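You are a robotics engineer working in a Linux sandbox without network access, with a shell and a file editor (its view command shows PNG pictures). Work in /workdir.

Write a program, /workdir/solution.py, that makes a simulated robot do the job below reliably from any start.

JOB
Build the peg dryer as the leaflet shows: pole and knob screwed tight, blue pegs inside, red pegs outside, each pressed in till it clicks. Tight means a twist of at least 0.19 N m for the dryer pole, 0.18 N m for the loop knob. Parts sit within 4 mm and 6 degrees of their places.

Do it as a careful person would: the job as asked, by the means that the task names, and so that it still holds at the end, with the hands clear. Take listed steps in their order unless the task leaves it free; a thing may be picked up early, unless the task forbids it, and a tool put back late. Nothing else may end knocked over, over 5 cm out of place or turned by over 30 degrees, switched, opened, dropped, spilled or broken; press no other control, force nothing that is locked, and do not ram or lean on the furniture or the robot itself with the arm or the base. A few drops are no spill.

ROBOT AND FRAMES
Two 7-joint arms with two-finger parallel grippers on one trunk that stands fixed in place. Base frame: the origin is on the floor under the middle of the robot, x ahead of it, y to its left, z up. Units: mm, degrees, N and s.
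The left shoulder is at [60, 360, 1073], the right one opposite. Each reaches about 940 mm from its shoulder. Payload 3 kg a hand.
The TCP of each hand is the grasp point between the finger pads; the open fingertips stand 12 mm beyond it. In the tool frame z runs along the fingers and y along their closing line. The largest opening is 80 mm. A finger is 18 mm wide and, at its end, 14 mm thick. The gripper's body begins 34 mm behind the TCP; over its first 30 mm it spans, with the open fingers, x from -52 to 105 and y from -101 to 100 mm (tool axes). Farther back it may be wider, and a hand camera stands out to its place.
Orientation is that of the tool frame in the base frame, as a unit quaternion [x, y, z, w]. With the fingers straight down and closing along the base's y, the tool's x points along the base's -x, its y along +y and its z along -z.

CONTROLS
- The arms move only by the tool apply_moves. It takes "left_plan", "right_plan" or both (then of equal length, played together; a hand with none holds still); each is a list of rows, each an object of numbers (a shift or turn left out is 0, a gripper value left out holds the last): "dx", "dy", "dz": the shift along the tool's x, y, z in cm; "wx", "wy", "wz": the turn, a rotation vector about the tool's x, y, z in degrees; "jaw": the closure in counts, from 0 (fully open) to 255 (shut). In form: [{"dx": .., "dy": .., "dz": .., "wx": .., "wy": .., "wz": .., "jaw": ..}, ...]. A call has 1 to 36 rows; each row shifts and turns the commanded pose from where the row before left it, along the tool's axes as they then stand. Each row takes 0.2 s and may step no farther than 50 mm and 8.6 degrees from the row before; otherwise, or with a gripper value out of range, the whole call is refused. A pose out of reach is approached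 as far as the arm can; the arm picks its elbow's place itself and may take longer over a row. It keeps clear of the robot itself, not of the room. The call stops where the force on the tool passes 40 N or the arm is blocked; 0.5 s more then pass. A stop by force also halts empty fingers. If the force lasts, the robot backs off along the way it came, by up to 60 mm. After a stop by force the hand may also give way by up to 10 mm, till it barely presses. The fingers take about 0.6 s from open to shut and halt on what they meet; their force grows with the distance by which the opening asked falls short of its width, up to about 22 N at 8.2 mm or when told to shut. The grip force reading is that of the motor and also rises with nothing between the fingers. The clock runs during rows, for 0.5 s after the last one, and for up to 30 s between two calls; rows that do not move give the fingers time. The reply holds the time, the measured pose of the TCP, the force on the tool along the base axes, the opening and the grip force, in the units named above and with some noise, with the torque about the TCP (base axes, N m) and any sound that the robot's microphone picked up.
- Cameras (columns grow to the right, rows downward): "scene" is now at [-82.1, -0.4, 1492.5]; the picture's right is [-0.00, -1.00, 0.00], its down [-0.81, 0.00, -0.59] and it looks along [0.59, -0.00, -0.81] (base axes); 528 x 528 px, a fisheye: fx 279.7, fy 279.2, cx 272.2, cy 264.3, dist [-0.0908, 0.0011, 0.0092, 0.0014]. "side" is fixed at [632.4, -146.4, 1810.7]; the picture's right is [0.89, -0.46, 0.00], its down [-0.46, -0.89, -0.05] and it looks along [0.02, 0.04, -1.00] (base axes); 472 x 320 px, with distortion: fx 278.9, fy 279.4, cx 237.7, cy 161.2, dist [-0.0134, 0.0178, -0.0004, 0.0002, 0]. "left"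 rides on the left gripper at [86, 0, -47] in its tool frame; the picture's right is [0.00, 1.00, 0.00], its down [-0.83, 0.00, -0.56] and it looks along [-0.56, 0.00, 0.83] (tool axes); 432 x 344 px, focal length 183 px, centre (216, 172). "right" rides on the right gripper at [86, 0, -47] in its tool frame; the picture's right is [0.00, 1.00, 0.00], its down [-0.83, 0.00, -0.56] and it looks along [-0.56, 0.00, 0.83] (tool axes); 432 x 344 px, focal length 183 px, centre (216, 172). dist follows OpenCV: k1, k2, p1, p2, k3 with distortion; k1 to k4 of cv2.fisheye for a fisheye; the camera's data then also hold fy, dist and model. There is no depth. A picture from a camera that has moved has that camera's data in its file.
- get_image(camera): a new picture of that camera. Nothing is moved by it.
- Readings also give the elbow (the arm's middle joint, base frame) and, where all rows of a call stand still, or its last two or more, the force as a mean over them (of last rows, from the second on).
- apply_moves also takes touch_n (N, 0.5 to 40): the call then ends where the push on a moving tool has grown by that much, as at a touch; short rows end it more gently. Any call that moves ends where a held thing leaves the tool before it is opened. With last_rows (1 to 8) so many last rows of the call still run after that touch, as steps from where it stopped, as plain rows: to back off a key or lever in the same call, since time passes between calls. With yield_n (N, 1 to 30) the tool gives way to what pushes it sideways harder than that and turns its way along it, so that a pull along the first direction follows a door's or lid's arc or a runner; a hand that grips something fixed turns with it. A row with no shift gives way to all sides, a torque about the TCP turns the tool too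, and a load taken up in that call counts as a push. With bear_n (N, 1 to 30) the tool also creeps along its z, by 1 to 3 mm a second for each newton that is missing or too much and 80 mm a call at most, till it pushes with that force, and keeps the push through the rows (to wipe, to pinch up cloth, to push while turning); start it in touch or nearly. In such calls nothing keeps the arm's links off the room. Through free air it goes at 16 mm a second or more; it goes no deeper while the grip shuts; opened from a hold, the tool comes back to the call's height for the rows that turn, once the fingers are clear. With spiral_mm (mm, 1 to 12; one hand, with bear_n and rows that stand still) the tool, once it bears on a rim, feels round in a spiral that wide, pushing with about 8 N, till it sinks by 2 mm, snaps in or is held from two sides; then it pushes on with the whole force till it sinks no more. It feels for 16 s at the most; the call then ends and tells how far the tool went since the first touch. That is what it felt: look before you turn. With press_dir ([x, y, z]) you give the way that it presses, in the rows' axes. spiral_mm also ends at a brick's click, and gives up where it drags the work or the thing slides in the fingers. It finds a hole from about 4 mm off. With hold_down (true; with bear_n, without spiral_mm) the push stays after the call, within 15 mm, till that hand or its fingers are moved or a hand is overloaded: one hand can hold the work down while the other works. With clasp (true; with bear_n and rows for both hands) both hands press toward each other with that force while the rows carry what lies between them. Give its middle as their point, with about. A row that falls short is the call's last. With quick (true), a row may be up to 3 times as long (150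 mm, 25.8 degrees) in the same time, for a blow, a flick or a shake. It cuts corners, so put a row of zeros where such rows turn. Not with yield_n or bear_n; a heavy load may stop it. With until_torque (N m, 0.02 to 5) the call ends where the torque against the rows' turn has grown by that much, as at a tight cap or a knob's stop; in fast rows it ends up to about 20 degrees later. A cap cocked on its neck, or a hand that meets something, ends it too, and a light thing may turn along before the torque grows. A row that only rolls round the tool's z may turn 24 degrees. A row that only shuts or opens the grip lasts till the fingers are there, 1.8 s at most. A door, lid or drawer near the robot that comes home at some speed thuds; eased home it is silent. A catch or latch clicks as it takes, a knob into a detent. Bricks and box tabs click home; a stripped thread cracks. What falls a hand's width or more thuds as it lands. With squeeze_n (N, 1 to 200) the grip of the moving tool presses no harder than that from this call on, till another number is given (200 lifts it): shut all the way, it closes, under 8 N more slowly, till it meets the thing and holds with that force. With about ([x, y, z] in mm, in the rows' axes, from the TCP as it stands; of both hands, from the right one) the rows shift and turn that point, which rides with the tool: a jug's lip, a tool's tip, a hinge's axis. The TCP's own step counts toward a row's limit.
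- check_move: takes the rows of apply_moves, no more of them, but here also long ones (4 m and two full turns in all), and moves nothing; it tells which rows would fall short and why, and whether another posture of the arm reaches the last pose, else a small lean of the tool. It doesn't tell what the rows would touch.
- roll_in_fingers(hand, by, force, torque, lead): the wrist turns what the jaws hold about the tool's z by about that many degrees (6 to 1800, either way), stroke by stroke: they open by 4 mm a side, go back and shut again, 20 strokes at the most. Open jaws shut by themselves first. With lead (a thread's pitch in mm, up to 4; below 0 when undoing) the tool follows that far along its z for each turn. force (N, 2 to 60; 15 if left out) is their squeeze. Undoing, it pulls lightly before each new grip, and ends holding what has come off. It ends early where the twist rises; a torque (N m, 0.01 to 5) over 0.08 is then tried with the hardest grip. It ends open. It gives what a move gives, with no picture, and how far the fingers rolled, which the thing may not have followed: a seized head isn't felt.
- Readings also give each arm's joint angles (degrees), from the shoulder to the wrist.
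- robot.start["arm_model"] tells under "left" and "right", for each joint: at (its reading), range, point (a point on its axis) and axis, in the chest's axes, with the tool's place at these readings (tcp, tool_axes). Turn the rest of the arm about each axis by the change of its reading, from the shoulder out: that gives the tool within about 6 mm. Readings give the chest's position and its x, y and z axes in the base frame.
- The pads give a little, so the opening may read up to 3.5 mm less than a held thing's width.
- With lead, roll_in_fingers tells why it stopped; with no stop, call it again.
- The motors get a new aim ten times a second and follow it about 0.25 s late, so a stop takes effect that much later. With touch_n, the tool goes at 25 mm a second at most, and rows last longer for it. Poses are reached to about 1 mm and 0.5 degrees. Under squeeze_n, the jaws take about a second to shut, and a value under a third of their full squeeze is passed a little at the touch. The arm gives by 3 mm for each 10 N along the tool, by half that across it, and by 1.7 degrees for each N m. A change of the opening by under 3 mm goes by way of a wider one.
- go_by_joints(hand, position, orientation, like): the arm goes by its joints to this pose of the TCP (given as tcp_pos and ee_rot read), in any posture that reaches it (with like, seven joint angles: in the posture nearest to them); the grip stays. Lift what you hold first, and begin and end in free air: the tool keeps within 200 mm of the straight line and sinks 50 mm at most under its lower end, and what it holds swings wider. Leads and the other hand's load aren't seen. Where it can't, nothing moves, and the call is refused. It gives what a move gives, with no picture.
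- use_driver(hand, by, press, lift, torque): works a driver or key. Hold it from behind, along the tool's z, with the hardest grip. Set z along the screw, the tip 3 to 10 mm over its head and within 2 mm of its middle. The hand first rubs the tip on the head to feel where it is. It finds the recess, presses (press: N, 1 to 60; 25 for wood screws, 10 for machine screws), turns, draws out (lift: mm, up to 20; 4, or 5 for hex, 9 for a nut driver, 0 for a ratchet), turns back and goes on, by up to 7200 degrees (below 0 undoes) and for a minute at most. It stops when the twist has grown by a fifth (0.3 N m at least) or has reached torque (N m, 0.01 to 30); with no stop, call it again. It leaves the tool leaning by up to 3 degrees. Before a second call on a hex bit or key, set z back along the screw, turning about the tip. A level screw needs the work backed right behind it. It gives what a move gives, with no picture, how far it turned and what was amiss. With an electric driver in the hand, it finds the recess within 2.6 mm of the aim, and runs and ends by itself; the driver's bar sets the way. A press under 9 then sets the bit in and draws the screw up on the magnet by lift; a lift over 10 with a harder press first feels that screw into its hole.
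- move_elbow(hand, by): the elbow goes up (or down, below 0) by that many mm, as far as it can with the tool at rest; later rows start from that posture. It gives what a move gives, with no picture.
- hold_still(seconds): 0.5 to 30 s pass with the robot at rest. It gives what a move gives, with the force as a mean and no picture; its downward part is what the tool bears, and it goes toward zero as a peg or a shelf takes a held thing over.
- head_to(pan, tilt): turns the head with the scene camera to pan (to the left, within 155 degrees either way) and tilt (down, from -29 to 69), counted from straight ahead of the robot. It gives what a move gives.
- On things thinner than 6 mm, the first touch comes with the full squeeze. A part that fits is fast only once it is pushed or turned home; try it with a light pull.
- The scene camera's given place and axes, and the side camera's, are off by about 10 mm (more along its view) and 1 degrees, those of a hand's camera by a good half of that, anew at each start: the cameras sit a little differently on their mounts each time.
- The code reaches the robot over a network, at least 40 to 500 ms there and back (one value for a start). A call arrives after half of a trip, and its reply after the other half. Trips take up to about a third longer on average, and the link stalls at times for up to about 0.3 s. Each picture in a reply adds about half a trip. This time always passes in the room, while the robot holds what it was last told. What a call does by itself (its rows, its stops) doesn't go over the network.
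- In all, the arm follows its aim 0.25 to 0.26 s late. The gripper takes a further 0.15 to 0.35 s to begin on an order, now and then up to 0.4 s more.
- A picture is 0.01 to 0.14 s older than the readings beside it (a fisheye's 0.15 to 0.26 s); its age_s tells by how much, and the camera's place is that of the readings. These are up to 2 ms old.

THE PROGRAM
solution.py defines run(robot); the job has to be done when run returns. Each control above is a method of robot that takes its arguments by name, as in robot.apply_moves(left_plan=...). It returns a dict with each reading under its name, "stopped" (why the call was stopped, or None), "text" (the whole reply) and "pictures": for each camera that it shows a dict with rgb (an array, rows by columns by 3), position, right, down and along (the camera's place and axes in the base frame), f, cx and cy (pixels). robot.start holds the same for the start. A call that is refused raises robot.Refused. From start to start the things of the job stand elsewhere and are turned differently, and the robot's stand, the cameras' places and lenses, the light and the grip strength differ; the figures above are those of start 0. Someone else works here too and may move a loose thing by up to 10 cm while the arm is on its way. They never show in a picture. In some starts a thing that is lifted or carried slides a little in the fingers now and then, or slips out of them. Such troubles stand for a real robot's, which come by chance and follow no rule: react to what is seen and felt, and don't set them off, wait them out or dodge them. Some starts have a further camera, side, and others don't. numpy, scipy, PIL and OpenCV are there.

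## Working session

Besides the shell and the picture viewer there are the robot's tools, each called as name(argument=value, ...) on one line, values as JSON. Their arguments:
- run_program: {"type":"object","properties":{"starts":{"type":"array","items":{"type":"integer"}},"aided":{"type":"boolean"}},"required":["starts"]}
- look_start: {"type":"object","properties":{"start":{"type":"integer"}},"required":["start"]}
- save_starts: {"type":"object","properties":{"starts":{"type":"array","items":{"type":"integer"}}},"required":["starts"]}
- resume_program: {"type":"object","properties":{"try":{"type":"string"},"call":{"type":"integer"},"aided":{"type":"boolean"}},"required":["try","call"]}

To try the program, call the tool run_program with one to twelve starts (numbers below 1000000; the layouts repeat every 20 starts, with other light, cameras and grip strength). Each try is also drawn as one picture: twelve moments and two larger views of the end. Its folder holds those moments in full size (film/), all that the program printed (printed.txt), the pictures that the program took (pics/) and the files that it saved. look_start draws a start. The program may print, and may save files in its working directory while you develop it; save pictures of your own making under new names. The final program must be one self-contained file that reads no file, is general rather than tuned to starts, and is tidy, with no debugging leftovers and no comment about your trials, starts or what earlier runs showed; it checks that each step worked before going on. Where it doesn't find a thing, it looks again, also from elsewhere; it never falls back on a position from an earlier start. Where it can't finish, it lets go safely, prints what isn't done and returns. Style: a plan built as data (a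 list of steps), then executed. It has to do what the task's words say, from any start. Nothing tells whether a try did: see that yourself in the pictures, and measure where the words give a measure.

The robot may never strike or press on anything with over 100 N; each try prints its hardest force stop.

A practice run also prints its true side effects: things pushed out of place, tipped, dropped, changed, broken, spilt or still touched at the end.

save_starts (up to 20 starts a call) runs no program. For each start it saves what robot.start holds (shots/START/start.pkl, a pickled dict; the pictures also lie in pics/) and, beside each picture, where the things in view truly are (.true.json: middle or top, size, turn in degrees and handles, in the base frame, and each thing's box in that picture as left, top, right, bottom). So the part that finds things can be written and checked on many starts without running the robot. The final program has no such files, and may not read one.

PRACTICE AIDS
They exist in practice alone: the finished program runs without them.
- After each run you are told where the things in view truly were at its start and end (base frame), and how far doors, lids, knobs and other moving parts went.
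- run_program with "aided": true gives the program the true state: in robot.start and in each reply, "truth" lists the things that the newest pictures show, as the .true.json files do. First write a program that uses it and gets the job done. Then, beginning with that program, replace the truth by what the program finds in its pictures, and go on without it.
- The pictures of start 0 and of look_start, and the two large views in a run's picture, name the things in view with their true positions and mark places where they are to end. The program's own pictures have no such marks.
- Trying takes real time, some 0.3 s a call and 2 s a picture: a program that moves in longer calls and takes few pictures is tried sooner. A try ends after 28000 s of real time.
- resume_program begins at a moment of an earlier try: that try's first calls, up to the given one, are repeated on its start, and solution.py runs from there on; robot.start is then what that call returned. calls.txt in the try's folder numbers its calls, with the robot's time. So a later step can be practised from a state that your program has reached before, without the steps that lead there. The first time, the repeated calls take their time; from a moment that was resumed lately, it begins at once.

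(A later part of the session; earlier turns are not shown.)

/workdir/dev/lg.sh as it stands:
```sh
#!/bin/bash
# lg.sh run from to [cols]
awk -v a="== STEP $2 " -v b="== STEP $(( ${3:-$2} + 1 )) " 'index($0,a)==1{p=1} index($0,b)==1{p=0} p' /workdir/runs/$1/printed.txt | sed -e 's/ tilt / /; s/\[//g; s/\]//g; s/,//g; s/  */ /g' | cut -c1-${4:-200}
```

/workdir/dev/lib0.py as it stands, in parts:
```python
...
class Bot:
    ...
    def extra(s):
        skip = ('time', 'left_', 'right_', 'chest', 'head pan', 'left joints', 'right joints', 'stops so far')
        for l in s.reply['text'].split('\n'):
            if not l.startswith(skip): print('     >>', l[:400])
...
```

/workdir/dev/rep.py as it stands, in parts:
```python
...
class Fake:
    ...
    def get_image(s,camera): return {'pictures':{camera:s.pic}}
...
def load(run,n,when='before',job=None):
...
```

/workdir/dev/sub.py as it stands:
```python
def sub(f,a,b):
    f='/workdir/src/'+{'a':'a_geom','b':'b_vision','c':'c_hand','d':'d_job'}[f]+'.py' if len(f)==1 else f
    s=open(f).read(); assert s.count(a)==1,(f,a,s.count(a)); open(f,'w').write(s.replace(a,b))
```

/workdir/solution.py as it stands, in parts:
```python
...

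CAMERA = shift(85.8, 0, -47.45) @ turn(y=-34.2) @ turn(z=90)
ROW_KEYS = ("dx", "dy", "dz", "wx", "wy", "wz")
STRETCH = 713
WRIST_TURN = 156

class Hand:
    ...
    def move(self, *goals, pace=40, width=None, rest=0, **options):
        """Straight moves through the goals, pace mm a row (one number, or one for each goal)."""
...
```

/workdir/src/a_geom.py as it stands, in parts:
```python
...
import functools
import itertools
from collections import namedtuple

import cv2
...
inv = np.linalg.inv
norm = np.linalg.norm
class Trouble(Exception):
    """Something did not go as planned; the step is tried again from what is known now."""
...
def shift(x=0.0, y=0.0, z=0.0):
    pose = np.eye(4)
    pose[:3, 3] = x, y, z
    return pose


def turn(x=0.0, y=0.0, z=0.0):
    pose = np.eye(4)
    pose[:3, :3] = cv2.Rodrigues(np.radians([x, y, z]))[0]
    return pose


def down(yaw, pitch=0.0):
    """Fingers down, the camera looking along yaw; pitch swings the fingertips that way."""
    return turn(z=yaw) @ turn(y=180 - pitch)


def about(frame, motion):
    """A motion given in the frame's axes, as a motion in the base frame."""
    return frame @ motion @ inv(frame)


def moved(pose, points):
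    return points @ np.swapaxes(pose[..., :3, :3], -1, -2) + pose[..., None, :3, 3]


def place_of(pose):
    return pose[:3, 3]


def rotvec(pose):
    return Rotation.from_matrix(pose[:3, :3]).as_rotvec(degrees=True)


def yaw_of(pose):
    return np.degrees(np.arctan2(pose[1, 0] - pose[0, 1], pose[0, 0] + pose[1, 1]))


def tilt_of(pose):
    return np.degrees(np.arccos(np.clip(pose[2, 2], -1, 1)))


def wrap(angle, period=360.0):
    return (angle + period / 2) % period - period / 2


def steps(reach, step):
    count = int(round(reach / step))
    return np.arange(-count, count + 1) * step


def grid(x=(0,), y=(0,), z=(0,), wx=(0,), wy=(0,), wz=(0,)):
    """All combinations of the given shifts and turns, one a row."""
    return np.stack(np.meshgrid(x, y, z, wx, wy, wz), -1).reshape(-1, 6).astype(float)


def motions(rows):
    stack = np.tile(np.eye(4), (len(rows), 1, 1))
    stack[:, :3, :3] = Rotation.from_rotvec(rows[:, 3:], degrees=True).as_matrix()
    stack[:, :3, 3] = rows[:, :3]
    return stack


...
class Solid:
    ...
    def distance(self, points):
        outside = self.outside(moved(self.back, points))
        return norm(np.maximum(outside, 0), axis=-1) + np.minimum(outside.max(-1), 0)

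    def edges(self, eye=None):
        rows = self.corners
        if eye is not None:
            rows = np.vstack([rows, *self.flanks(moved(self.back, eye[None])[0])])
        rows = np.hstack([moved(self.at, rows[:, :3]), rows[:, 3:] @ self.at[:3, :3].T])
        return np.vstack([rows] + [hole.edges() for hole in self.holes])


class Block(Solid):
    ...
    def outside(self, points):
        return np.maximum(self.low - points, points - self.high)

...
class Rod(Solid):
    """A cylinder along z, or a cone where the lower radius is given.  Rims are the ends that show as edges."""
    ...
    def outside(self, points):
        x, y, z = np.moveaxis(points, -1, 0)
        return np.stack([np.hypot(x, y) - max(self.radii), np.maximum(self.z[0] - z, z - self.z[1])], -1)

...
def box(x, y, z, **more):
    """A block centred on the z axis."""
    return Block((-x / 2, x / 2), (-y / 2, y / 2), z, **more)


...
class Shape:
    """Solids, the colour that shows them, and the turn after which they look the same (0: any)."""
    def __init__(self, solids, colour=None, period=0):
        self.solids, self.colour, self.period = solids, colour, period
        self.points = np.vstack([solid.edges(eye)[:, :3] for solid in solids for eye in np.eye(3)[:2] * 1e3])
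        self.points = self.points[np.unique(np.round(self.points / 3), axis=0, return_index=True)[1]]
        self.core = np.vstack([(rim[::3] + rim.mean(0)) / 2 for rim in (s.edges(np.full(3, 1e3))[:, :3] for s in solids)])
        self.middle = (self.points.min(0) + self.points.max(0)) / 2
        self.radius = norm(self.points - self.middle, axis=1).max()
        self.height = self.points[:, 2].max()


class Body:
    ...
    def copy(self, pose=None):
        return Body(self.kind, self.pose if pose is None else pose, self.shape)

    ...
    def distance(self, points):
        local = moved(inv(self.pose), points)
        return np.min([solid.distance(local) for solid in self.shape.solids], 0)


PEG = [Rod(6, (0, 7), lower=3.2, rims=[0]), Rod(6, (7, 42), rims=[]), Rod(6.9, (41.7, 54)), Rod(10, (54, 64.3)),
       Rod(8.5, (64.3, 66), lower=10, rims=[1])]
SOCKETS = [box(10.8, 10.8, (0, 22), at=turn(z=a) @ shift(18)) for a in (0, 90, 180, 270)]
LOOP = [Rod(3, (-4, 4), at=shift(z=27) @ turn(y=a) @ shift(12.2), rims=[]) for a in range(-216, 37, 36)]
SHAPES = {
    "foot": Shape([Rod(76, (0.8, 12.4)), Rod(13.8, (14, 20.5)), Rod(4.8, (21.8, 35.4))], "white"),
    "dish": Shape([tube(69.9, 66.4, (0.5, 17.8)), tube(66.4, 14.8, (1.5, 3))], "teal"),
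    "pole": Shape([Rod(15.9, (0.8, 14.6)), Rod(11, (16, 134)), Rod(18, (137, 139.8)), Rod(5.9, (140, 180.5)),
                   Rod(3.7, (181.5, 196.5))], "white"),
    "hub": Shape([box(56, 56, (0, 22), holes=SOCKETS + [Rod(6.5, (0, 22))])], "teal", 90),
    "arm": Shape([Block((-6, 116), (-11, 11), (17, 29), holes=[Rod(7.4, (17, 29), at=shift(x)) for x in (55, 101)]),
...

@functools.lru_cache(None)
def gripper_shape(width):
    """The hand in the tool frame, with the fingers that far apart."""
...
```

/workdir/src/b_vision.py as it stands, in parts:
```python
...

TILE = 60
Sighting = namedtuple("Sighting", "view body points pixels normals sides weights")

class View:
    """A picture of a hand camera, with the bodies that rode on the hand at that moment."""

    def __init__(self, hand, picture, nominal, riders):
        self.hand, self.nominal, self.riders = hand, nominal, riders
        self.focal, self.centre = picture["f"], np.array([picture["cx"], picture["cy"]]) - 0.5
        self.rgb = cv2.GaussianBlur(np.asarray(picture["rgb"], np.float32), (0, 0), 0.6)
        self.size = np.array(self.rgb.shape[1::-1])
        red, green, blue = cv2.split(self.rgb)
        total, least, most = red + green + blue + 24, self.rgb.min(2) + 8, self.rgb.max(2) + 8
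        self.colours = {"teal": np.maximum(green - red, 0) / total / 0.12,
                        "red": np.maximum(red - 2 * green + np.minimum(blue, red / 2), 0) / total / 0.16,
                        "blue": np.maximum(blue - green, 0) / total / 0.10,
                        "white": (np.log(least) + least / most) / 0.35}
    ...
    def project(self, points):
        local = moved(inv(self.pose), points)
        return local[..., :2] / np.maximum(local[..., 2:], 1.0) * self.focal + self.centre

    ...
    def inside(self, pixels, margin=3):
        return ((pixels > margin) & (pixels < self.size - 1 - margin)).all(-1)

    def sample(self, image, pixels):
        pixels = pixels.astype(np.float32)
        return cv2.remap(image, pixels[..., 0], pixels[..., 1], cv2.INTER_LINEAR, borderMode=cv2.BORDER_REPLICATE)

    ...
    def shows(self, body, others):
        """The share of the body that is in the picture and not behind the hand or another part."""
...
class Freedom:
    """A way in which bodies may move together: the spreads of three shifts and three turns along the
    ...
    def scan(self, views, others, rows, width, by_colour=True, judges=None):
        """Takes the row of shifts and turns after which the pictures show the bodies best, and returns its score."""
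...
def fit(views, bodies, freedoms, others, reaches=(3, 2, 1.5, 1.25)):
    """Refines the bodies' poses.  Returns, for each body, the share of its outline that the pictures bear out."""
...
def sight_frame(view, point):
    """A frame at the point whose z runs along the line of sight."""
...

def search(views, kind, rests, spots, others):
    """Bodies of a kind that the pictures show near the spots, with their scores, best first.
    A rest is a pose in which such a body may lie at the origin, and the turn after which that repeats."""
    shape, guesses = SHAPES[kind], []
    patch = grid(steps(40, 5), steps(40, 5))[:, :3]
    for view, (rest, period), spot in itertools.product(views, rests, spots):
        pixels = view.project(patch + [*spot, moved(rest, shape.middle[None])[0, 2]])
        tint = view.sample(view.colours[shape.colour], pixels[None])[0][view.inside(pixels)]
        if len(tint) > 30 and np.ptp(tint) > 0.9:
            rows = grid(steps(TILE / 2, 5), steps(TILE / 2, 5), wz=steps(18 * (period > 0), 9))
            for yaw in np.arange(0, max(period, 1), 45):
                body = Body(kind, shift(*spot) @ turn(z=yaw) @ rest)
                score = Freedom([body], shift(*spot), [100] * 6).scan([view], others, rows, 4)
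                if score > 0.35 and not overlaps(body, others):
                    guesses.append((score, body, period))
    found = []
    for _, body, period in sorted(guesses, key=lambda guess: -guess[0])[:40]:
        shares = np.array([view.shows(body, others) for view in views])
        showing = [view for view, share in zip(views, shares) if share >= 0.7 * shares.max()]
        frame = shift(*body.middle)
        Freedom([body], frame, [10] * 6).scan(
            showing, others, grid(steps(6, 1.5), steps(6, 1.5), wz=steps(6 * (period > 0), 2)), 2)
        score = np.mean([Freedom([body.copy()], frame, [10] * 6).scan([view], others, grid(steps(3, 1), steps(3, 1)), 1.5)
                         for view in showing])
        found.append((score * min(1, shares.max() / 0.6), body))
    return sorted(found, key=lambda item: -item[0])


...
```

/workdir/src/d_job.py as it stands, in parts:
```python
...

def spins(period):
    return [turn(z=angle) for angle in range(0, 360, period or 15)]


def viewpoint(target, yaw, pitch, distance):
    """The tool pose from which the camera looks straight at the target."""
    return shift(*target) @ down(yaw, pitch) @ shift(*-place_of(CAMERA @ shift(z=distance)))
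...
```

```bash
cd /workdir; dev/lg.sh 018_start2 13 13 130 | grep -v "load scan\|dryer 0\|look" | sed -n 8,70p
```

```text
 #289 t598 L2 613.3 325.7 762.7 yaw -91 0.3 F -0.2 -0.2 -0.6 T 0.01 0.04 -0.03 w 50.1 q7 -127.4 
 #290 t600 L1 612.8 325.8 762.7 yaw -91 0.4 F -0.1 0.4 -0.4 T 0.04 0.0 0.02 w 29.1 q7 -127.5 
 #291 t603 L8 612.5 326.3 793.5 yaw -91 0.4 F -0.1 -0.2 0.0 T 0.0 0.02 0.01 w 29.1 q7 -125.9 
 #293 t610 L24 658.9 -30.7 1009.6 yaw 60 0.7 F -0.7 0.7 0.6 T -0.01 0.0 0.0 w 29.1 q7 66.1 
 #295 t613 L7 660.2 -32.0 986.9 yaw 60 0.6 F -0.6 -0.1 0.5 T -0.02 0.0 0.01 w 29.1 q7 65.9 
 #297 t616 L2 660.3 -31.8 983.9 yaw 60 0.6 F 0.2 1.0 0.5 T -0.02 -0.03 0.02 w 29.1 q7 65.8 
 #298 t617 L2 661.0 -32.4 984.0 yaw 60 0.6 F -0.2 -0.3 0.3 T 0.05 -0.02 0.02 w 29.1 q7 65.9 
 #299 t618 L2 661.7 -31.2 983.8 yaw 60 0.6 F 0.3 0.1 0.4 T 0.0 -0.01 -0.01 w 29.1 q7 65.8 
 #300 t620 L8 TOUCH 660.9 -32.0 975.2 yaw 60 0.5 F -0.1 0.1 1.2 T 0.01 -0.05 -0.02 w 29.1 q7 65.6 
 lowered knob off -0.47 -0.69 8. in tool 0.86 0.03
 #301 t628 L36 661.2 -31.8 974.4 yaw 150 0.2 F 4.6 -1.6 -1.9 T -0.04 0.01 0.0 w 29.1 q7 -193.5 
 #302 t630 L7 TOUCH 661.6 -31.9 974.2 yaw 150 0.2 F 3.0 -0.6 -0.7 T -0.02 -0.02 -0.01 w 29.1 q7 -193.5 
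 #303 t632 L1 661.5 -31.8 974.2 yaw 150 0.2 F 4.6 -0.7 -0.7 T -0.05 0.0 -0.04 w 29.1 q7 -193.5 
 #304 t634 L1 661.6 -32.0 974.2 yaw 150 0.2 F 0.5 0.5 0.4 T -0.03 0.01 0.0 w 46.3 q7 -193.5 
 #305 t637 L14 660.0 -31.7 974.0 yaw 67 0.5 F -1.0 0.6 0.4 T -0.02 0.03 0.0 w 46.3 q7 72.2 
 #306 t639 L2 661.2 -32.0 975.0 yaw 66 0.1 F -1.2 -0.1 -0.5 T -0.01 -0.01 0.01 w 46.3 q7 71.7 
 #307 t640 L2 661.8 -30.8 975.0 yaw 66 0.1 F 0.9 0.6 0.2 T -0.02 0.02 -0.02 w 46.3 q7 71.6 
 #308 t642 L1 661.7 -30.8 975.0 yaw 66 0.1 F 0.4 0.4 -0.1 T 0.01 -0.01 0.0 w 28.9 q7 71.6 
 #309 t646 L15 660.8 -31.1 974.0 yaw 136 0.1 F -0.3 0.0 -0.1 T -0.01 -0.02 -0.04 w 28.9 q7 -206.5 
 #310 t648 L1 660.8 -31.1 974.0 yaw 136 0.1 F 0.5 0.8 -0.2 T 0.01 0.01 0.0 w 45.9 q7 -206.4 
 #311 t652 L15 661.3 -31.1 973.5 yaw 67 0.3 F 0.5 0.8 -1.0 T -0.05 0.02 -0.01 w 45.9 q7 72.1 
 #312 t653 L2 661.7 -30.1 973.7 yaw 66 0.3 F -0.4 -0.2 0.9 T -0.04 0.01 0.01 w 45.9 q7 71.5 
 #313 t654 L2 661.6 -30.3 974.6 yaw 66 0.3 F -1.2 -0.1 -1.3 T -0.01 0.0 0.01 w 45.9 q7 71.6 
 #314 t655 L2 661.2 -31.2 973.4 yaw 66 0.3 F -0.4 0.0 0.8 T 0.01 0.03 -0.02 w 45.9 q7 71.7 
 #315 t657 L1 661.3 -31.1 973.4 yaw 66 0.3 F 0.1 -0.3 -0.3 T 0.01 -0.01 0.0 w 28.5 q7 71.7 
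 #316 t661 L15 661.6 -31.3 972.5 yaw 136 0.4 F -4.3 0.4 -0.6 T -0.01 0.0 0.0 w 28.5 q7 -206.4 
 #317 t664 L1 661.3 -31.1 972.4 yaw 136 0.3 F 0.5 -0.3 0.1 T -0.01 0.02 -0.01 w 46.4 q7 -206.5 
 #318 t667 L15 662.1 -30.9 972.9 yaw 67 0.5 F 0.2 0.1 -0.4 T -0.03 -0.02 -0.01 w 46.4 q7 72.2 
 #319 t669 L2 661.8 -31.0 973.2 yaw 66 0.4 F 1.0 -0.1 -0.4 T -0.01 0.01 0.02 w 46.4 q7 71.7 
 #320 t671 L1 661.7 -30.7 973.1 yaw 66 0.4 F -0.9 0.2 -0.2 T 0.01 -0.01 0.01 w 29.1 q7 71.7 
 #321 t675 L15 661.2 -30.9 971.9 yaw 136 0.3 F -3.9 -0.4 0.8 T 0.0 -0.02 0.0 w 29.1 q7 -206.6 
 #322 t677 L1 661.1 -30.7 971.8 yaw 136 0.3 F 0.1 0.2 0.3 T -0.03 -0.01 0.04 w 46.1 q7 -206.7 
 #323 t681 L15 661.7 -30.4 971.3 yaw 67 0.3 F -0.2 0.5 -0.8 T 0.02 -0.02 0.02 w 46.1 q7 71.9 
 #324 t682 L2 661.5 -30.7 971.3 yaw 67 0.3 F -0.6 0.6 -0.1 T 0.02 0.0 0.0 w 46.1 q7 71.8 
 #325 t683 L2 661.1 -31.7 970.9 yaw 67 0.3 F -0.3 -0.5 0.3 T 0.02 -0.04 0.01 w 46.1 q7 71.9 
 #326 t685 L2 661.1 -31.6 972.3 yaw 67 0.3 F 0.4 0.8 -0.3 T 0.01 0.01 -0.01 w 46.1 q7 71.9 
 #327 t687 L1 661.2 -31.6 972.3 yaw 67 0.3 F -0.1 -0.7 0.4 T -0.03 0.0 0.02 w 28.2 q7 71.9 
 #328 t691 L15 661.8 -31.5 971.1 yaw 136 0.3 F -1.6 -1.1 2.6 T -0.06 0.02 -0.02 w 28.2 q7 -206.7 
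 #329 t692 L1 661.8 -31.3 970.0 yaw 136 0.2 F -0.1 0.5 0.1 T 0.01 0.0 -0.03 w 46.3 q7 -206.7 
 #330 t696 L15 661.1 -31.2 971.1 yaw 67 0.3 F -0.1 -0.4 -0.1 T 0.0 -0.01 -0.01 w 46.3 q7 72.0 
 #331 t698 L2 661.4 -31.1 970.4 yaw 67 0.3 F -0.3 0.1 0.0 T 0.0 0.0 -0.01 w 46.3 q7 71.9 
 #332 t699 L2 661.8 -30.0 971.4 yaw 67 0.3 F -0.1 -0.5 -0.7 T 0.01 0.0 0.01 w 46.3 q7 71.8 
 #333 t700 L2 661.7 -30.0 971.3 yaw 67 0.3 F 0.6 0.8 0.3 T -0.01 -0.02 0.0 w 46.3 q7 71.8 
 #334 t702 L1 662.0 -30.1 970.6 yaw 67 0.3 F 0.5 0.6 -0.5 T 0.0 0.03 -0.05 w 28.9 q7 71.8 
 #335 t706 L15 661.1 -30.9 969.6 yaw 136 0.3 F -4.9 2.1 2.2 T -0.09 -0.06 0.02 w 28.9 q7 -207.5 
 #336 t708 L1 660.6 -30.7 969.5 yaw 136 0.2 F 0.3 -0.2 0.6 T -0.02 0.02 0.01 w 46.1 q7 -207.9 
 #337 t712 L15 661.5 -31.9 968.9 yaw 67 0.1 F -0.5 0.3 -0.5 T -0.02 0.02 -0.05 w 46.1 q7 71.9 
 #338 t714 L2 661.3 -31.9 970.1 yaw 66 0.1 F -1.1 -0.4 0.0 T 0.0 -0.03 0.0 w 46.1 q7 71.4 
 #339 t715 L2 661.3 -31.9 970.1 yaw 66 0.1 F 0.1 0.3 -0.3 T 0.03 -0.02 0.03 w 46.1 q7 71.4 
 #340 t716 L2 661.9 -30.7 970.1 yaw 66 0.1 F 0.3 -0.3 0.2 T 0.01 -0.03 0.03 w 46.1 q7 71.3 
 #341 t718 L1 661.7 -30.7 970.1 yaw 66 0.1 F -0.7 0.5 -0.2 T 0.01 0.0 0.02 w 28.5 q7 71.3 
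 #342 t723 L15 661.2 -30.9 969.2 yaw 136 0.1 F -1.0 -0.9 3.0 T -0.04 -0.02 0.02 w 28.0 q7 -207.8 
 #343 t724 L1 660.9 -30.8 968.2 yaw 137 0.2 F 0.0 -0.3 -0.8 T 0.01 -0.02 -0.01 w 46.1 q7 -207.6 
 #344 t728 L15 661.7 -31.4 968.3 yaw 67 0.3 F 0.7 -0.2 0.3 T 0.02 0.04 0.02 w 46.1 q7 71.9 
 #345 t729 L2 661.9 -31.1 969.2 yaw 66 0.3 F -0.3 0.4 -0.3 T 0.01 -0.02 0.02 w 46.1 q7 71.4 
 #346 t731 L1 661.7 -31.1 969.1 yaw 66 0.3 F -1.2 0.6 0.4 T 0.0 -0.03 0.0 w 29.0 q7 71.3 
 #347 t734 L15 TOUCH 661.2 -31.4 968.8 yaw -76 0.2 F 0.7 -1.0 1.6 T -0.04 -0.01 0.04 w 29.0 q7 -67.1 >> stopped in row 9 (left han
 #348 t736 L1 661.3 -31.4 968.8 yaw -76 0.2 F -0.7 0.2 0.8 T 0.02 0.02 -0.03 w 50.0 q7 -67.1 
 #349 t738 L6 660.7 -30.8 1028.8 yaw -76 0.2 F -0.5 -0.3 0.2 T 0.01 0.02 0.02 w 50.0 q7 -65.5 
 seated knob True score 0.70 0. 0. -1.5 0. 0. -10. (est-true -0.1 -0. -0.5 0)
done: screw the knob on
```

```bash
cd /workdir; grep -o "sw -\?[0-9]*" runs/019_start2/printed.txt | awk '{print $2}' | sort -n | uniq -c | awk '{printf "%s:%s ",$2,$1}'; echo; grep "sw -\?[2-9][0-9]" runs/019_start2/printed.txt | sed -e 's/\[//g; s/\]//g; s/,//g' | cut -c1-150 | head -20; python3 -c "
import pickle
s=pickle.load(open('shots/0/start.pkl','rb'))
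print([k for k in s])
for side in ('left','right'): print([j['range'] for j in s['arm_model'][side]['joints']] if 'joints' in s['arm_model'][side] else s['arm_model'][side])
"; grep -h "stopped in row" runs/018_start2/printed.txt | cut -c100-300 | head -3; sed -n 1,12p runs/018_start2/calls.txt | cut -c1-250
```

```text
-66:3 -65:3 -62:1 -61:5 -60:1 -58:1 -57:1 -56:1 -52:5 -51:1 -50:1 -48:2 -47:7 -46:2 -45:1 -44:6 -43:1 -42:3 -41:2 -40:2 -38:2 -37:1 -35:1 -33:3 -30:2 -29:1 -27:1 
  #401 t787 R10 348.5 -115.0 1065.5 yaw 65 tilt 26.5 F 1.1 0.2 0.7 T 0.01 0.03 -0.01 w 33.5 q7 -2.3 sw -27 
  #403 t790 R5 332.7 -208.6 1057.4 yaw 65 tilt 26.6 F -0.3 0.3 0.0 T -0.03 -0.02 0.0 w 33.5 q7 -1.1 sw -38 
  #405 t798 R30 325.1 -322.9 990.2 yaw 65 tilt 26.6 F 0.0 -0.4 0.1 T 0.0 0.01 0.01 w 33.5 q7 -7.4 sw -46 
  #407 t807 R36 587.4 -268.3 890.6 yaw 65 tilt 26.8 F -0.6 0.6 -0.5 T -0.01 0.01 -0.02 w 33.5 q7 -15.9 sw -48 
  #408 t810 R11 660.2 -253.4 861.7 yaw 66 tilt 26.7 F -0.4 0.5 0.4 T 0.06 0.01 0.0 w 33.5 q7 -20.2 sw -51 
  #409 t813 R12 730.5 -214.4 827.4 yaw 66 tilt 26.7 F 0.8 -0.1 -0.2 T -0.01 -0.01 0.0 w 33.5 q7 -27.1 sw -52 
  #410 t816 R12 763.3 -181.2 810.6 yaw 66 tilt 26.7 F 0.6 0.4 0.5 T 0.04 0.02 0.04 w 33.5 q7 -39.7 sw -33 >> right hand out of reach approached as far
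  #411 t819 R7 649.5 -266.5 883.3 yaw 45 tilt 0.3 F -0.2 0.9 -0.2 T -0.01 -0.02 0.01 w 33.5 q7 -2.0 sw -47 
  #413 t823 R15 650.4 -268.8 823.3 yaw 45 tilt 0.3 F 0.5 -0.2 0.4 T 0.05 0.01 -0.01 w 33.5 q7 -0.2 sw -47 
  #415 t825 R2 648.7 -267.8 823.3 yaw 45 tilt 0.3 F -0.3 0.5 0.0 T -0.03 0.01 -0.02 w 33.5 q7 0.1 sw -47 
  #416 t827 R2 648.9 -267.9 823.3 yaw 45 tilt 0.3 F -0.1 -0.4 -0.5 T -0.02 0.0 0.01 w 33.5 q7 0.1 sw -47 
  #417 t828 R2 648.9 -267.9 823.3 yaw 45 tilt 0.3 F -0.5 0.6 0.6 T 0.01 0.0 -0.03 w 33.5 q7 0.1 sw -47 
  #418 t829 R1 648.8 -267.9 823.2 yaw 45 tilt 0.3 F 0.0 0.3 -0.3 T -0.03 0.0 0.0 w 18.7 q7 0.1 sw -47 
  #419 t833 R11 649.1 -266.3 898.4 yaw 45 tilt 0.3 F 0.1 0.2 0.9 T 0.01 0.01 0.0 w 18.7 q7 -3.2 sw -45 
  #421 t838 R14 697.5 33.1 1038.8 yaw 91 tilt 0.3 F -0.7 0.2 -1.0 T -0.01 0.0 0.02 w 32.6 q7 -40.3 sw -57 >> heard: thud
  #423 t846 R14 537.6 -169.3 1048.9 yaw 0 tilt 8.1 F -0.2 -0.8 0.2 T 0.01 0.02 0.02 w 80.0 q7 48.9 sw -30 
  #425 t849 R7 543.5 -339.2 1029.3 yaw 0 tilt 8.1 F 0.5 0.7 -0.8 T -0.01 -0.03 -0.02 w 80.0 q7 36.7 sw -41 
  #427 t852 R10 603.5 -266.1 882.9 yaw -60 tilt 0.2 F -0.5 0.2 0.4 T 0.02 -0.03 0.0 w 33.9 q7 97.5 sw -30 
  #429 t857 R15 603.9 -266.4 823.4 yaw -60 tilt 0.2 F -0.3 0.2 -0.2 T -0.01 -0.03 0.0 w 33.9 q7 101.9 sw -33 
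  #431 t859 R1 603.9 -266.3 823.6 yaw -60 tilt 0.2 F -0.1 0.4 0.6 T -0.05 0.02 -0.02 w 18.7 q7 101.9 sw -33 
['stopped', 'text', 'time', 'left_tcp_pos', 'left_ee_rot', 'left_ft_force', 'left_torque', 'left_width', 'left_grip_force', 'left_joint angles', 'left_elbow', 'right_tcp_pos', 'right_ee_rot', 'right_ft_force', 'right_torque', 'right_width', 'right_grip_force', 'right_joint angles', 'right_elbow', 'chest position', 'chest axes', 'head pan, tilt', 'pictures', 'arm_model']
{'at': [12.56, 14.38, 4.08, 98.07, -1.1, 67.6, 16.94], 'range': [[-164.0, 164.0], [-99.0, 99.0], [-164.0, 164.0], [6.0, 174.0], [-164.0, 164.0], [-33.0, 179.0], [-209.0, 119.0]], 'point': [[60.0, 360.0, 0.0], [60.0, 360.0, 0.0], [136.6, 342.9, 306.1], [213.1, 319.9, 285.7], [583.3, 208.8, 215.6], [583.3, 208.8, 215.6], [667.4, 183.2, 108.6]], 'axis': [[0.0, 0.0, -1.0], [0.2175, 0.9761, 0.0], [-0.2424, 0.054, -0.9687], [0.2843, 0.9586, -0.0177], [-0.8844, 0.2693, 0.3812], [0.2913, 0.9566, 0.0], [0.0001, 0.0, 1.0]], 'slides': [False, False, False, False, False, False, False], 'tcp': [667.4, 183.2, 8.6], 'tool_axes': [[-1.0, -0.0001, 0.0001], [-0.0001, 1.0, 0.0], [-0.0001, 0.0, -1.0]]}
{'at': [1.62, -27.86, 1.62, 152.16, 0.92, 55.69, 2.53], 'range': [[-164.0, 164.0], [-99.0, 99.0], [-164.0, 164.0], [6.0, 174.0], [-164.0, 164.0], [-33.0, 179.0], [-209.0, 119.0]], 'point': [[60.0, -360.0, 0.0], [60.0, -360.0, 0.0], [-87.6, -364.2, 279.4], [-14.8, -359.8, 317.9], [348.5, -342.4, 169.6], [348.5, -342.4, 169.6], [436.4, -338.5, 62.6]], 'axis': [[0.0, 0.0, 1.0], [-0.0282, 0.9996, 0.0], [-0.4671, -0.0132, 0.8841], [-0.0532, 0.9985, -0.0132], [0.8253, 0.0365, -0.5636], [-0.0442, 0.999, 0.0], [0.0001, 0.0, -1.0]], 'slides': [False, False, False, False, False, False, False], 'tcp': [436.4, -338.5, -37.4], 'tool_axes':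 [[-1.0, 0.0, 0.0], [0.0, 1.0, 0.0], [0.0001, 0.0, -1.0]]}
.12] w 11.4 q7 93.5 >> stopped in row 15 (right hand): the torque grew by the amount asked; the commanded pose is now the measured one
04] w 29.0 q7 -67.1 >> stopped in row 9 (left hand): the torque grew by the amount asked; the commanded pose is now the measured one
1 2.4 s apply_moves
2 3.7 s apply_moves
3 6.6 s apply_moves
4 7.0 s get_image
5 9.7 s apply_moves
6 10.1 s get_image
7 29.1 s apply_moves
8 29.6 s get_image
9 33.5 s apply_moves
10 33.9 s get_image
11 37.1 s apply_moves
12 37.5 s get_image
```

```bash
cd /workdir; cp -r src src_v1; python3 - <<'EOF'
exec(open('dev/sub.py').read())
sub('a','import itertools\n','import itertools\nimport re\n')
sub('a','''        outside = self.outside(moved(self.back, points))
        return''','''        outside = self.outside(moved(self.back, points))
        for hole in self.holes:
            within = -hole.outside(moved(hole.back, points))[..., :-1].max(-1)
            outside[..., 0] = np.maximum(outside[..., 0], within)
        return''')
sub('a','''def motions(rows):''','''def spins(period):
    """The turns about z that leave a thing of that period the same; 0 stands for a round thing."""
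    return [turn(z=angle) for angle in range(0, 360, period or 15)]


def motions(rows):''')
sub('a','''def tilt_of(pose):
    return np.degrees(np.arccos(np.clip(pose[2, 2], -1, 1)))
''','''def angle_between(a, b):
    return np.degrees(np.arccos(np.clip(a @ b / norm(a) / norm(b), -1, 1)))


def tilt_of(pose):
    return np.degrees(np.arccos(np.clip(pose[2, 2], -1, 1)))


def lean_of(tool):
    return 180 - tilt_of(tool)
''')
sub('a','''        self.core = np.vstack([(rim[::3] + rim.mean(0)) / 2 for rim in (s.edges(np.full(3, 1e3))[:, :3] for s in solids)])
''','''        rims = [solid.edges(np.full(3, 1e3))[:, :3] for solid in solids]
        self.core = np.vstack([(rim[::3] + rim.mean(0)) / 2 for rim in rims])
''')
sub('a','''        return np.min([solid.distance(local) for solid in self.shape.solids], 0)
''','''        return np.min([solid.distance(local) for solid in self.shape.solids], 0)

    def near(self, others, reach=0):
        """Those of the others that may be within reach of the body."""
        middle, reach = self.middle, self.shape.radius + reach
        return [other for other in others if other is not self and norm(other.middle - middle) < reach + other.shape.radius]

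    def clearance(self, others, most=30):
        """The distance to the nearest of the others, up to most; negative where they overlap."""
        points = self.points
        return min([most] + [min(other.distance(points).min(), self.distance(other.points).min())
                             for other in self.near(others, most)])
''')
s=open('src/a_geom.py').read()
s=s[:s.index('@functools.lru_cache(None)\ndef gripper_shape')]
s=s.rstrip('\n')+'''

# The hand in the tool frame.
PALM = Shape([box(52, 202, (-64, -34)), box(64, 206, (-104, -64)), Block((-52, -26), (-18, 18), (-80, -40)),
              Block((32, 106), (-14, 14), (-84, -34)), Rod(48, (-270, -104))])
FINGER = [((-9.5, 9.5), (0, 14.5), (-6, 12)), ((-10, 10), (4, 19), (-18, -6)), ((-11, 11), (4, 25), (-34, -18))]


@functools.lru_cache(None)
def finger_shape(width):
    return Shape([Block(*spans, side @ shift(y=width / 2)) for side in spins(180) for spans in FINGER])


def fingers_at(tool, width):
    return Body("gripper", tool, finger_shape(round(width)))


def palm_at(tool):
    return Body("gripper", tool, PALM)


'''
open('src/a_geom.py','w').write(s)

sub('b','''    """A picture of a hand camera, with the bodies that rode on the hand at that moment."""

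    def __init__(self, hand, picture, nominal, riders):
        self.hand, self.nominal, self.riders = hand, nominal, riders
''','''    """A picture of a hand camera, with the hand's pose and load at that moment."""

    def __init__(self, hand, picture, nominal):
        self.hand, self.nominal, self.tool = hand, nominal, nominal @ inv(CAMERA)
        self.load = hand.load and hand.load.copy(self.tool @ hand.hold)
        self.riders = [palm_at(self.tool), fingers_at(self.tool, hand.width)] + ([self.load] if self.load else [])
''')
sub('b','''TILE = 60
''','''CAMERA = shift(85.8, 0, -47.45) @ turn(y=-34.2) @ turn(z=90)
TILE = 60
SCATTER = np.vstack([np.zeros(6), np.random.default_rng(0).normal(size=(1000, 6))]) * [1, 1, 1, 1.5, 1.5, 1.5]
''')
s=open('src/b_vision.py').read()
s=s[:s.index('def search(')]
s+='''def best_views(views, body, others):
    """The views that show most of the body, and how much of it the best one shows."""
    shares = np.array([view.shows(body, others) for view in views])
    return [view for view, share in zip(views, shares) if share >= 0.7 * shares.max()], shares.max()


def search(views, kind, rests, spots, others):
    """Bodies of a kind that the pictures show near the spots, with their scores, best first.
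    A rest is a pose in which such a body may lie at the origin, and the turn after which that repeats."""
    shape, guesses = SHAPES[kind], []
    patch = grid(steps(40, 5), steps(40, 5))[:, :3]
    for view, (rest, period), spot in itertools.product(views, rests, spots):
        pixels = view.project(patch + spot + [0, 0, moved(rest, shape.middle[None])[0, 2]])
        tint = view.sample(view.colours[shape.colour], pixels[None])[0][view.inside(pixels)]
        if len(tint) > 30 and np.ptp(tint) > 0.9:
            rows = grid(steps(TILE / 2, 5), steps(TILE / 2, 5), wz=steps(18 * (period > 0), 9))
            for yaw in np.arange(0, max(period, 1), 45):
                body = Body(kind, shift(*spot) @ turn(z=yaw) @ rest)
                score = Freedom([body], shift(*spot), [100] * 6).scan([view], others, rows, 4)
                if score > 0.35 and not overlaps(body, others):
                    guesses.append((score, body, period))
    found = []
    for _, body, period in sorted(guesses, key=lambda guess: -guess[0])[:60]:
        (showing, share), frame = best_views(views, body, others), shift(*body.middle)
        rows = grid(steps(6, 1.5), steps(6, 1.5), wz=steps(6 * (period > 0), 2))
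        Freedom([body], frame, [10] * 6).scan(showing, others, rows, 2)
        rows = grid(steps(3, 1), steps(3, 1))
        score = np.mean([Freedom([body.copy()], frame, [10] * 6).scan([view], others, rows, 1.5) for view in showing])
        found.append((score * min(1, share / 0.6), body))
    return sorted(found, key=lambda item: -item[0])


def polish(views, guess, others, level):
    """Measures a body that was roughly found: as lying level, or else at any height and tilt.
    Returns how well the pictures bear it out (up to 1), and the body."""
    body = guess.copy()
    if not level:
        rivals = [guess.copy() for _ in views]
        scores = [Freedom([rival], sight_frame(view, guess.middle), [200] * 6).scan(views, others, grid(z=steps(50, 2)), 3)
                  for view, rival in zip(views, rivals)]
        body = rivals[int(np.argmax(scores))]
        for size in (6, 6, 3, 3, 1.5):
            Freedom([body], shift(*body.middle), [20] * 6).scan(views, others, SCATTER * size, max(1.5, size / 2))
    views, share = best_views(views, body, others)
    freedom = Freedom([body], shift(*body.middle), [3, 3, 0.3, 0.3, 0.3, 3] if level else [3] * 6)
    support = fit(views, [body], [freedom], others)[body]
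    scores = [freedom.scan(views, others, grid(), 1, by_colour) for by_colour in (True, False)]
    return np.mean([support, *scores]) * min(1, share / 0.5), body


def overlaps(body, others):
    """Whether the body would stand where one of the other parts does."""
    return any(min(a.distance(moved(b.pose, b.shape.core)).min() for a, b in ((body, other), (other, body))) < -1
               for other in body.near(others) if other.shape.colour)


'''
open('src/b_vision.py','w').write(s)
EOF
cat > src/c_hand.py <<'EOF'
# ----------------------------------------------------------------------------------------
# Arms

ROW_KEYS = ("dx", "dy", "dz", "wx", "wy", "wz")
STRETCH = 713
WRIST_TURN = 156


class Hand:
    """One arm with its gripper and camera.  aim is the commanded pose and pose the measured one.
    load is the part in the fingers, grasp the way it was taken, and hold its pose in the tool frame."""

    def __init__(self, robot, side):
        self.robot, self.side, self.sign = robot, side, 1 if side == "left" else -1
        self.shoulder = np.array(robot.start["chest position"]) + [60, 360 * self.sign, 0]
        self.load = self.grasp = self.hold = self.gripped = None
        self.read(robot.start)
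        self.aim, self.mount = self.pose, np.eye(4)
        self.offset = place_of(self.pose @ CAMERA) - robot.start["pictures"][side]["position"]

    def read(self, reply):
        self.pose = shift(*reply[self.side + "_tcp_pos"])
        self.pose[:3, :3] = Rotation.from_quat(reply[self.side + "_ee_rot"]).as_matrix()
        self.force, self.elbow = (np.array(reply[self.side + key]) for key in ("_ft_force", "_elbow"))
        self.width, self.text = reply[self.side + "_width"], reply["text"]
        if self.load:
            self.load.pose = self.pose @ self.hold

    def look(self):
        picture = self.robot.get_image(camera=self.side)["pictures"][self.side]
        self.offset += 0.15 * np.clip(place_of(self.pose @ CAMERA) - picture["position"] - self.offset, -0.5, 0.5)
        nominal = shift(*(picture["position"] + self.offset))
        axes = np.array([picture[key] for key in ("right", "down", "along")]).T
        nominal[:3, :3] = Rotation.from_matrix(axes).as_matrix()
        return View(self, picture, nominal)

    def holds(self, width):
        """Whether the shut fingers are as far apart as a thing of that width would keep them."""
        return max(1.5, width - 4.5) < self.width < width + 3

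    def heard_click(self):
        return "snap" in self.text or "click" in self.text

    def bearing(self, point):
        return np.degrees(np.arctan2(point[1] - self.shoulder[1], point[0] - self.shoulder[0]))

    def split(self, pose):
        """The tool's lean as a rotation vector, its yaw, and that yaw as counted from the wrist's middle."""
        upright = pose @ turn(y=180)
        middle = self.bearing(place_of(pose) - 207 * pose[:3, 2]) - 45 * self.sign
        twist = wrap(yaw_of(upright) - middle)
        return rotvec(upright @ turn(z=-middle - twist)), middle + twist, twist

    def yaw(self, pose):
        return self.split(pose)[1]

    def twist(self, pose):
        return self.split(pose)[2]

    def wrist(self, pose):
        axis = pose[:3, 2]
        flange = place_of(pose) - 207 * axis
        back = self.shoulder - flange
        back -= axis * (back @ axis)
        return flange + 88 * back / norm(back)

    def slack(self, pose):
        """What the arm has to spare at the pose: mm of stretch, or degrees of a wrist joint."""
        forearm = self.wrist(pose) - self.shoulder
        return min(STRETCH - norm(forearm), norm(forearm) - 300, WRIST_TURN - abs(self.twist(pose)),
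                   angle_between(forearm, pose[:3, 2]) - 35)

    def between(self, start, end, pace=np.inf, count=None):
        """Poses on the straight way to the end, at most pace mm and a row's turn apart."""
        (lean, yaw, _), (last_lean, last_yaw, _) = self.split(start), self.split(end)
        way = place_of(end) - place_of(start)
        count = count or int(max(norm(way) / pace, np.hypot(last_yaw - yaw, norm(last_lean - lean)) / 7.8)) + 1
        return [shift(*(place_of(start) + part * way)) @ turn(*(lean + part * (last_lean - lean)))
                @ down(yaw + part * (last_yaw - yaw)) for part in np.arange(1, count + 1) / count]

    def raise_elbow(self):
        """Brings the elbow back over the line from shoulder to wrist, if it has wandered aside."""
        aside = np.cross([0, 0, 1], self.wrist(self.pose) - self.shoulder)
        if abs((self.elbow - self.shoulder) @ aside) > 70 * norm(aside):
            self.read(self.robot.move_elbow(hand=self.side, by=150))
            self.aim = self.pose

    def path(self):
        return Path(self)

    def play(self, rows, poses, **options):
        """Sends the rows, which lead through the poses.  Returns whether a touch or a torque ended them early."""
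        reply = self.robot.apply_moves(**{self.side + "_plan": rows}, **options)
        self.read(reply)
        stopped, miss = reply["stopped"] or "", place_of(self.pose) - place_of(poses[-1])
        if "row's line" in stopped:
            number = re.search(r"in row (\d+)", self.text)
            end = poses[min(int(number.group(1)), len(rows)) if number else -1]
            ways = [place_of(end) - place_of(pose) for pose in poses[:int(number.group(1)) if number else -1]]
            way = next((way / norm(way) for way in reversed(ways) if norm(way) > 0.01), np.zeros(3))
            self.aim = shift(*(way * ((place_of(self.pose) - place_of(end)) @ way))) @ end
        elif stopped or "out of reach" in self.text:
            self.aim = self.pose
        else:
            self.aim = shift(*(0.25 * miss * (norm(self.force) < 2.5))) @ poses[-1]
        if "left the tool" in stopped:
            self.load = None
            raise Trouble("the part slipped out of the fingers")
        if stopped and "asked" not in stopped:
            raise Trouble(stopped)
        if "out of reach" in self.text and norm(miss) > 4 and not stopped:
            raise Trouble("a pose was out of reach")
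        return bool(stopped)


class Path:
    """The rows of one hand's motion, put together move by move."""

    def __init__(self, hand):
        self.hand, self.poses, self.rows = hand, [hand.aim], []

    def add(self, pose):
        step = inv(self.poses[-1]) @ pose
        self.rows.append(dict(zip(ROW_KEYS, np.round(np.r_[place_of(step) / 10, rotvec(step)], 5).tolist())))
        self.poses.append(pose)
        return self

    def to(self, *goals, pace=40, width=None):
        """Straight moves through the goals, pace mm a row; the fingers go to the width meanwhile."""
        first = len(self.rows)
        for goal in goals:
            for pose in self.hand.between(self.poses[-1], goal, pace):
                self.add(pose)
        if width is not None:
            self.rows[first]["jaw"] = int(round(255 * (1 - width / 80)))
        return self

    def up(self, height, pace):
        return self.to(shift(z=height) @ self.poses[-1], pace=pace)

    def back(self, length, pace):
        return self.to(self.poses[-1] @ shift(z=-length), pace=pace)

    def jaw(self, width):
        return self.to(self.poses[-1], width=width)

    def rest(self, count):
        return self.to(*self.poses[-1:] * count)

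    def roll(self, angle, pitch=0.0):
        """Turns about the tool's axis, clockwise from above, and follows a thread of that pitch."""
        count = int(abs(angle) / 20) + 1
        for _ in range(count):
            self.add(self.poses[-1] @ turn(z=angle / count) @ shift(z=pitch * angle / 360 / count))
        return self

    def swing(self, axis, angle, step, pitch=0.0):
        """Turns clockwise about an upright line through the point axis, step degrees a row."""
        count = int(abs(angle) / step) + 1
        motion = about(shift(*axis), turn(z=-angle / count) @ shift(z=-pitch * angle / 360 / count))
        for _ in range(count):
            self.add(motion @ self.poses[-1])
        return self

    def run(self, **options):
        """Returns whether a touch or a torque, as asked for in the options, ended the motion early."""
        return any(self.hand.play(self.rows[first:first + 36], self.poses[first:first + 37], **options)
                   for first in range(0, len(self.rows), 36))


def cheapest(options, extra):
    """The least total cost and the option that has it.  Options are pairs of a cost and a thing;
    extra tells what a thing costs besides, and is asked only while that can matter."""
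    least, best = np.inf, None
    for cost, thing in sorted(options, key=lambda option: option[0]):
        if cost >= least:
            break
        cost += extra(thing)
        if cost < least:
            least, best = cost, thing
    return least, best


class Clutter:
    """What a hand has to keep off: the bodies and the table.  Gaps are told up to 30 mm."""

    def __init__(self, hand, bodies, table):
        self.hand, self.bodies, self.table, self.costs = hand, bodies, table, {}
        points = np.vstack([np.zeros((1, 3))] + [body.points for body in bodies])
        self.points = points[np.unique(np.round(points / 4), axis=0, return_index=True)[1]]

    def side_gap(self, body, lowest):
        """The gap between the body and those edges that are higher than lowest."""
        near = self.points[self.points[:, 2] > lowest]
        near = near[norm(near - body.middle, axis=1) < body.shape.radius + 30]
        return body.distance(near).min(initial=30)

    def face_gap(self, body):
        """The gap between the body's edges and the faces round it."""
        points = body.points
        return min([30, points[:, 2].min() - self.table] + [b.distance(points).min() for b in body.near(self.bodies, 16)])

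    def arm_gap(self, pose):
        """The gap round palm, wrist and forearm.  The wrist's housing bulges towards the robot's middle."""
        hand, palm = self.hand, palm_at(pose)
        wrist, lowest = hand.wrist(pose), palm.points[:, 2].min()
        along = hand.shoulder - wrist
        axes = np.array([axis / norm(axis) for axis in (along, hand.sign * np.cross(along, pose[:3, 2]))])
        floor = wrist[2] + min(0, 75 * axes[1, 2]) - 58
        high = self.points[self.points[:, 2] > floor - 30] - wrist
        housing = norm(high - np.clip(high @ axes.T, [-30, 0], [250, 75]) @ axes, axis=1).min(initial=88) - 58
        return min(housing, self.side_gap(palm, lowest - 30), min(floor, lowest) - self.table)

    def gap(self, pose, width):
        """The gap round the whole hand and its load."""
        hand = self.hand
        riders = [fingers_at(pose, width)] + ([hand.load.copy(pose @ hand.hold)] if hand.load else [])
        return min([self.arm_gap(pose)] + [min(self.face_gap(body), self.side_gap(body, body.points[:, 2].min() - 30))
                                           for body in riders])

    def cost(self, poses, width, margin=1.5):
        """How awkward the poses are to work at; infinite if one is out of reach or too close to something."""
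        worst = 0
        for pose in poses:
            key = (np.round(pose, 2) + 0.0).tobytes(), width, margin
            if key not in self.costs:
                self.costs[key] = self.pose_cost(pose, width, margin)
            worst = max(worst, self.costs[key])
            if worst == np.inf:
                break
        return worst

    def pose_cost(self, pose, width, margin):
        slack = self.hand.slack(pose)
        if slack < margin:
            return np.inf
        fingers = fingers_at(pose, width)
        wide, side = self.arm_gap(pose), self.side_gap(fingers, fingers.points[:, 2].min() + 3)
        if wide < 2 + margin or side < margin or self.face_gap(fingers) < margin - 3:
            return np.inf
        return 0.5 * max(0, 20 - slack) + 2 * max(0, 15 - wide) + 2 * max(0, 6 - side)

    def ways(self, start, goal):
        """Simple ways to the goal, shortest first: back along the fingers, up, across with a swerve
        towards the shoulder, and in again."""
        def exits(pose):
            backs = [[pose]] + [[pose, pose @ shift(z=-80)]] * (lean_of(pose) > 20)
            return [way + [shift(z=rise) @ way[-1]] * (rise > 0) for way in backs for rise in (10, *range(0, 300, 30))
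                    if way[-1][2, 3] + rise < max(self.table + 380, pose[2, 3] + 1)]

        def length(way):
            return sum(norm(place_of(b) - place_of(a)) for a, b in zip(way, way[1:]))

        home = (self.hand.shoulder - place_of(goal)) * [1, 1, 0]
        ways = []
        for out, into in itertools.product(exits(start), exits(goal)):
            halfway = self.hand.between(out[-1], into[-1], count=2)[0]
            ways += [out + [shift(*(pull * home / norm(home))) @ halfway] * (pull > 0) + into[::-1] for pull in (0, 90, 180)]
        return sorted(ways, key=length)

    def route(self, goal, width):
        """The shortest way to the goal that stays within reach and clear of everything, as a list of poses.
        Where an end is close to something, the gap has to widen with the distance from that end."""
        hand, legs = self.hand, {}
        ends = [(place_of(pose), self.gap(pose, width)) for pose in (hand.aim, goal)]
        least_slack = min(0, hand.slack(hand.aim)) - 2

        def is_free(pose, margin):
            needed = min([margin] + [min(gap, gap / 2) - 1 + norm(place_of(pose) - end) / 4 for end, gap in ends])
            return hand.slack(pose) > least_slack and self.gap(pose, width) > needed

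        def is_clear(a, b, margin):
            key = a.tobytes(), b.tobytes(), margin
            if key not in legs:
                poses = hand.between(a, b, margin)
                legs[key] = all(is_free(pose, margin) for first in (3, 1, 2, 0) for pose in poses[first::4])
            return legs[key]

        for margin, way in itertools.product((15, 6), self.ways(hand.aim, goal)):
            pairs = list(zip(way, way[1:]))
            if all(is_clear(a, b, margin) for a, b in [pairs[0], pairs[-1]] + pairs[1:-1]):
                return way[1:]
        raise Trouble("there is no clear way")


EOF
```

```text
(no output)
```

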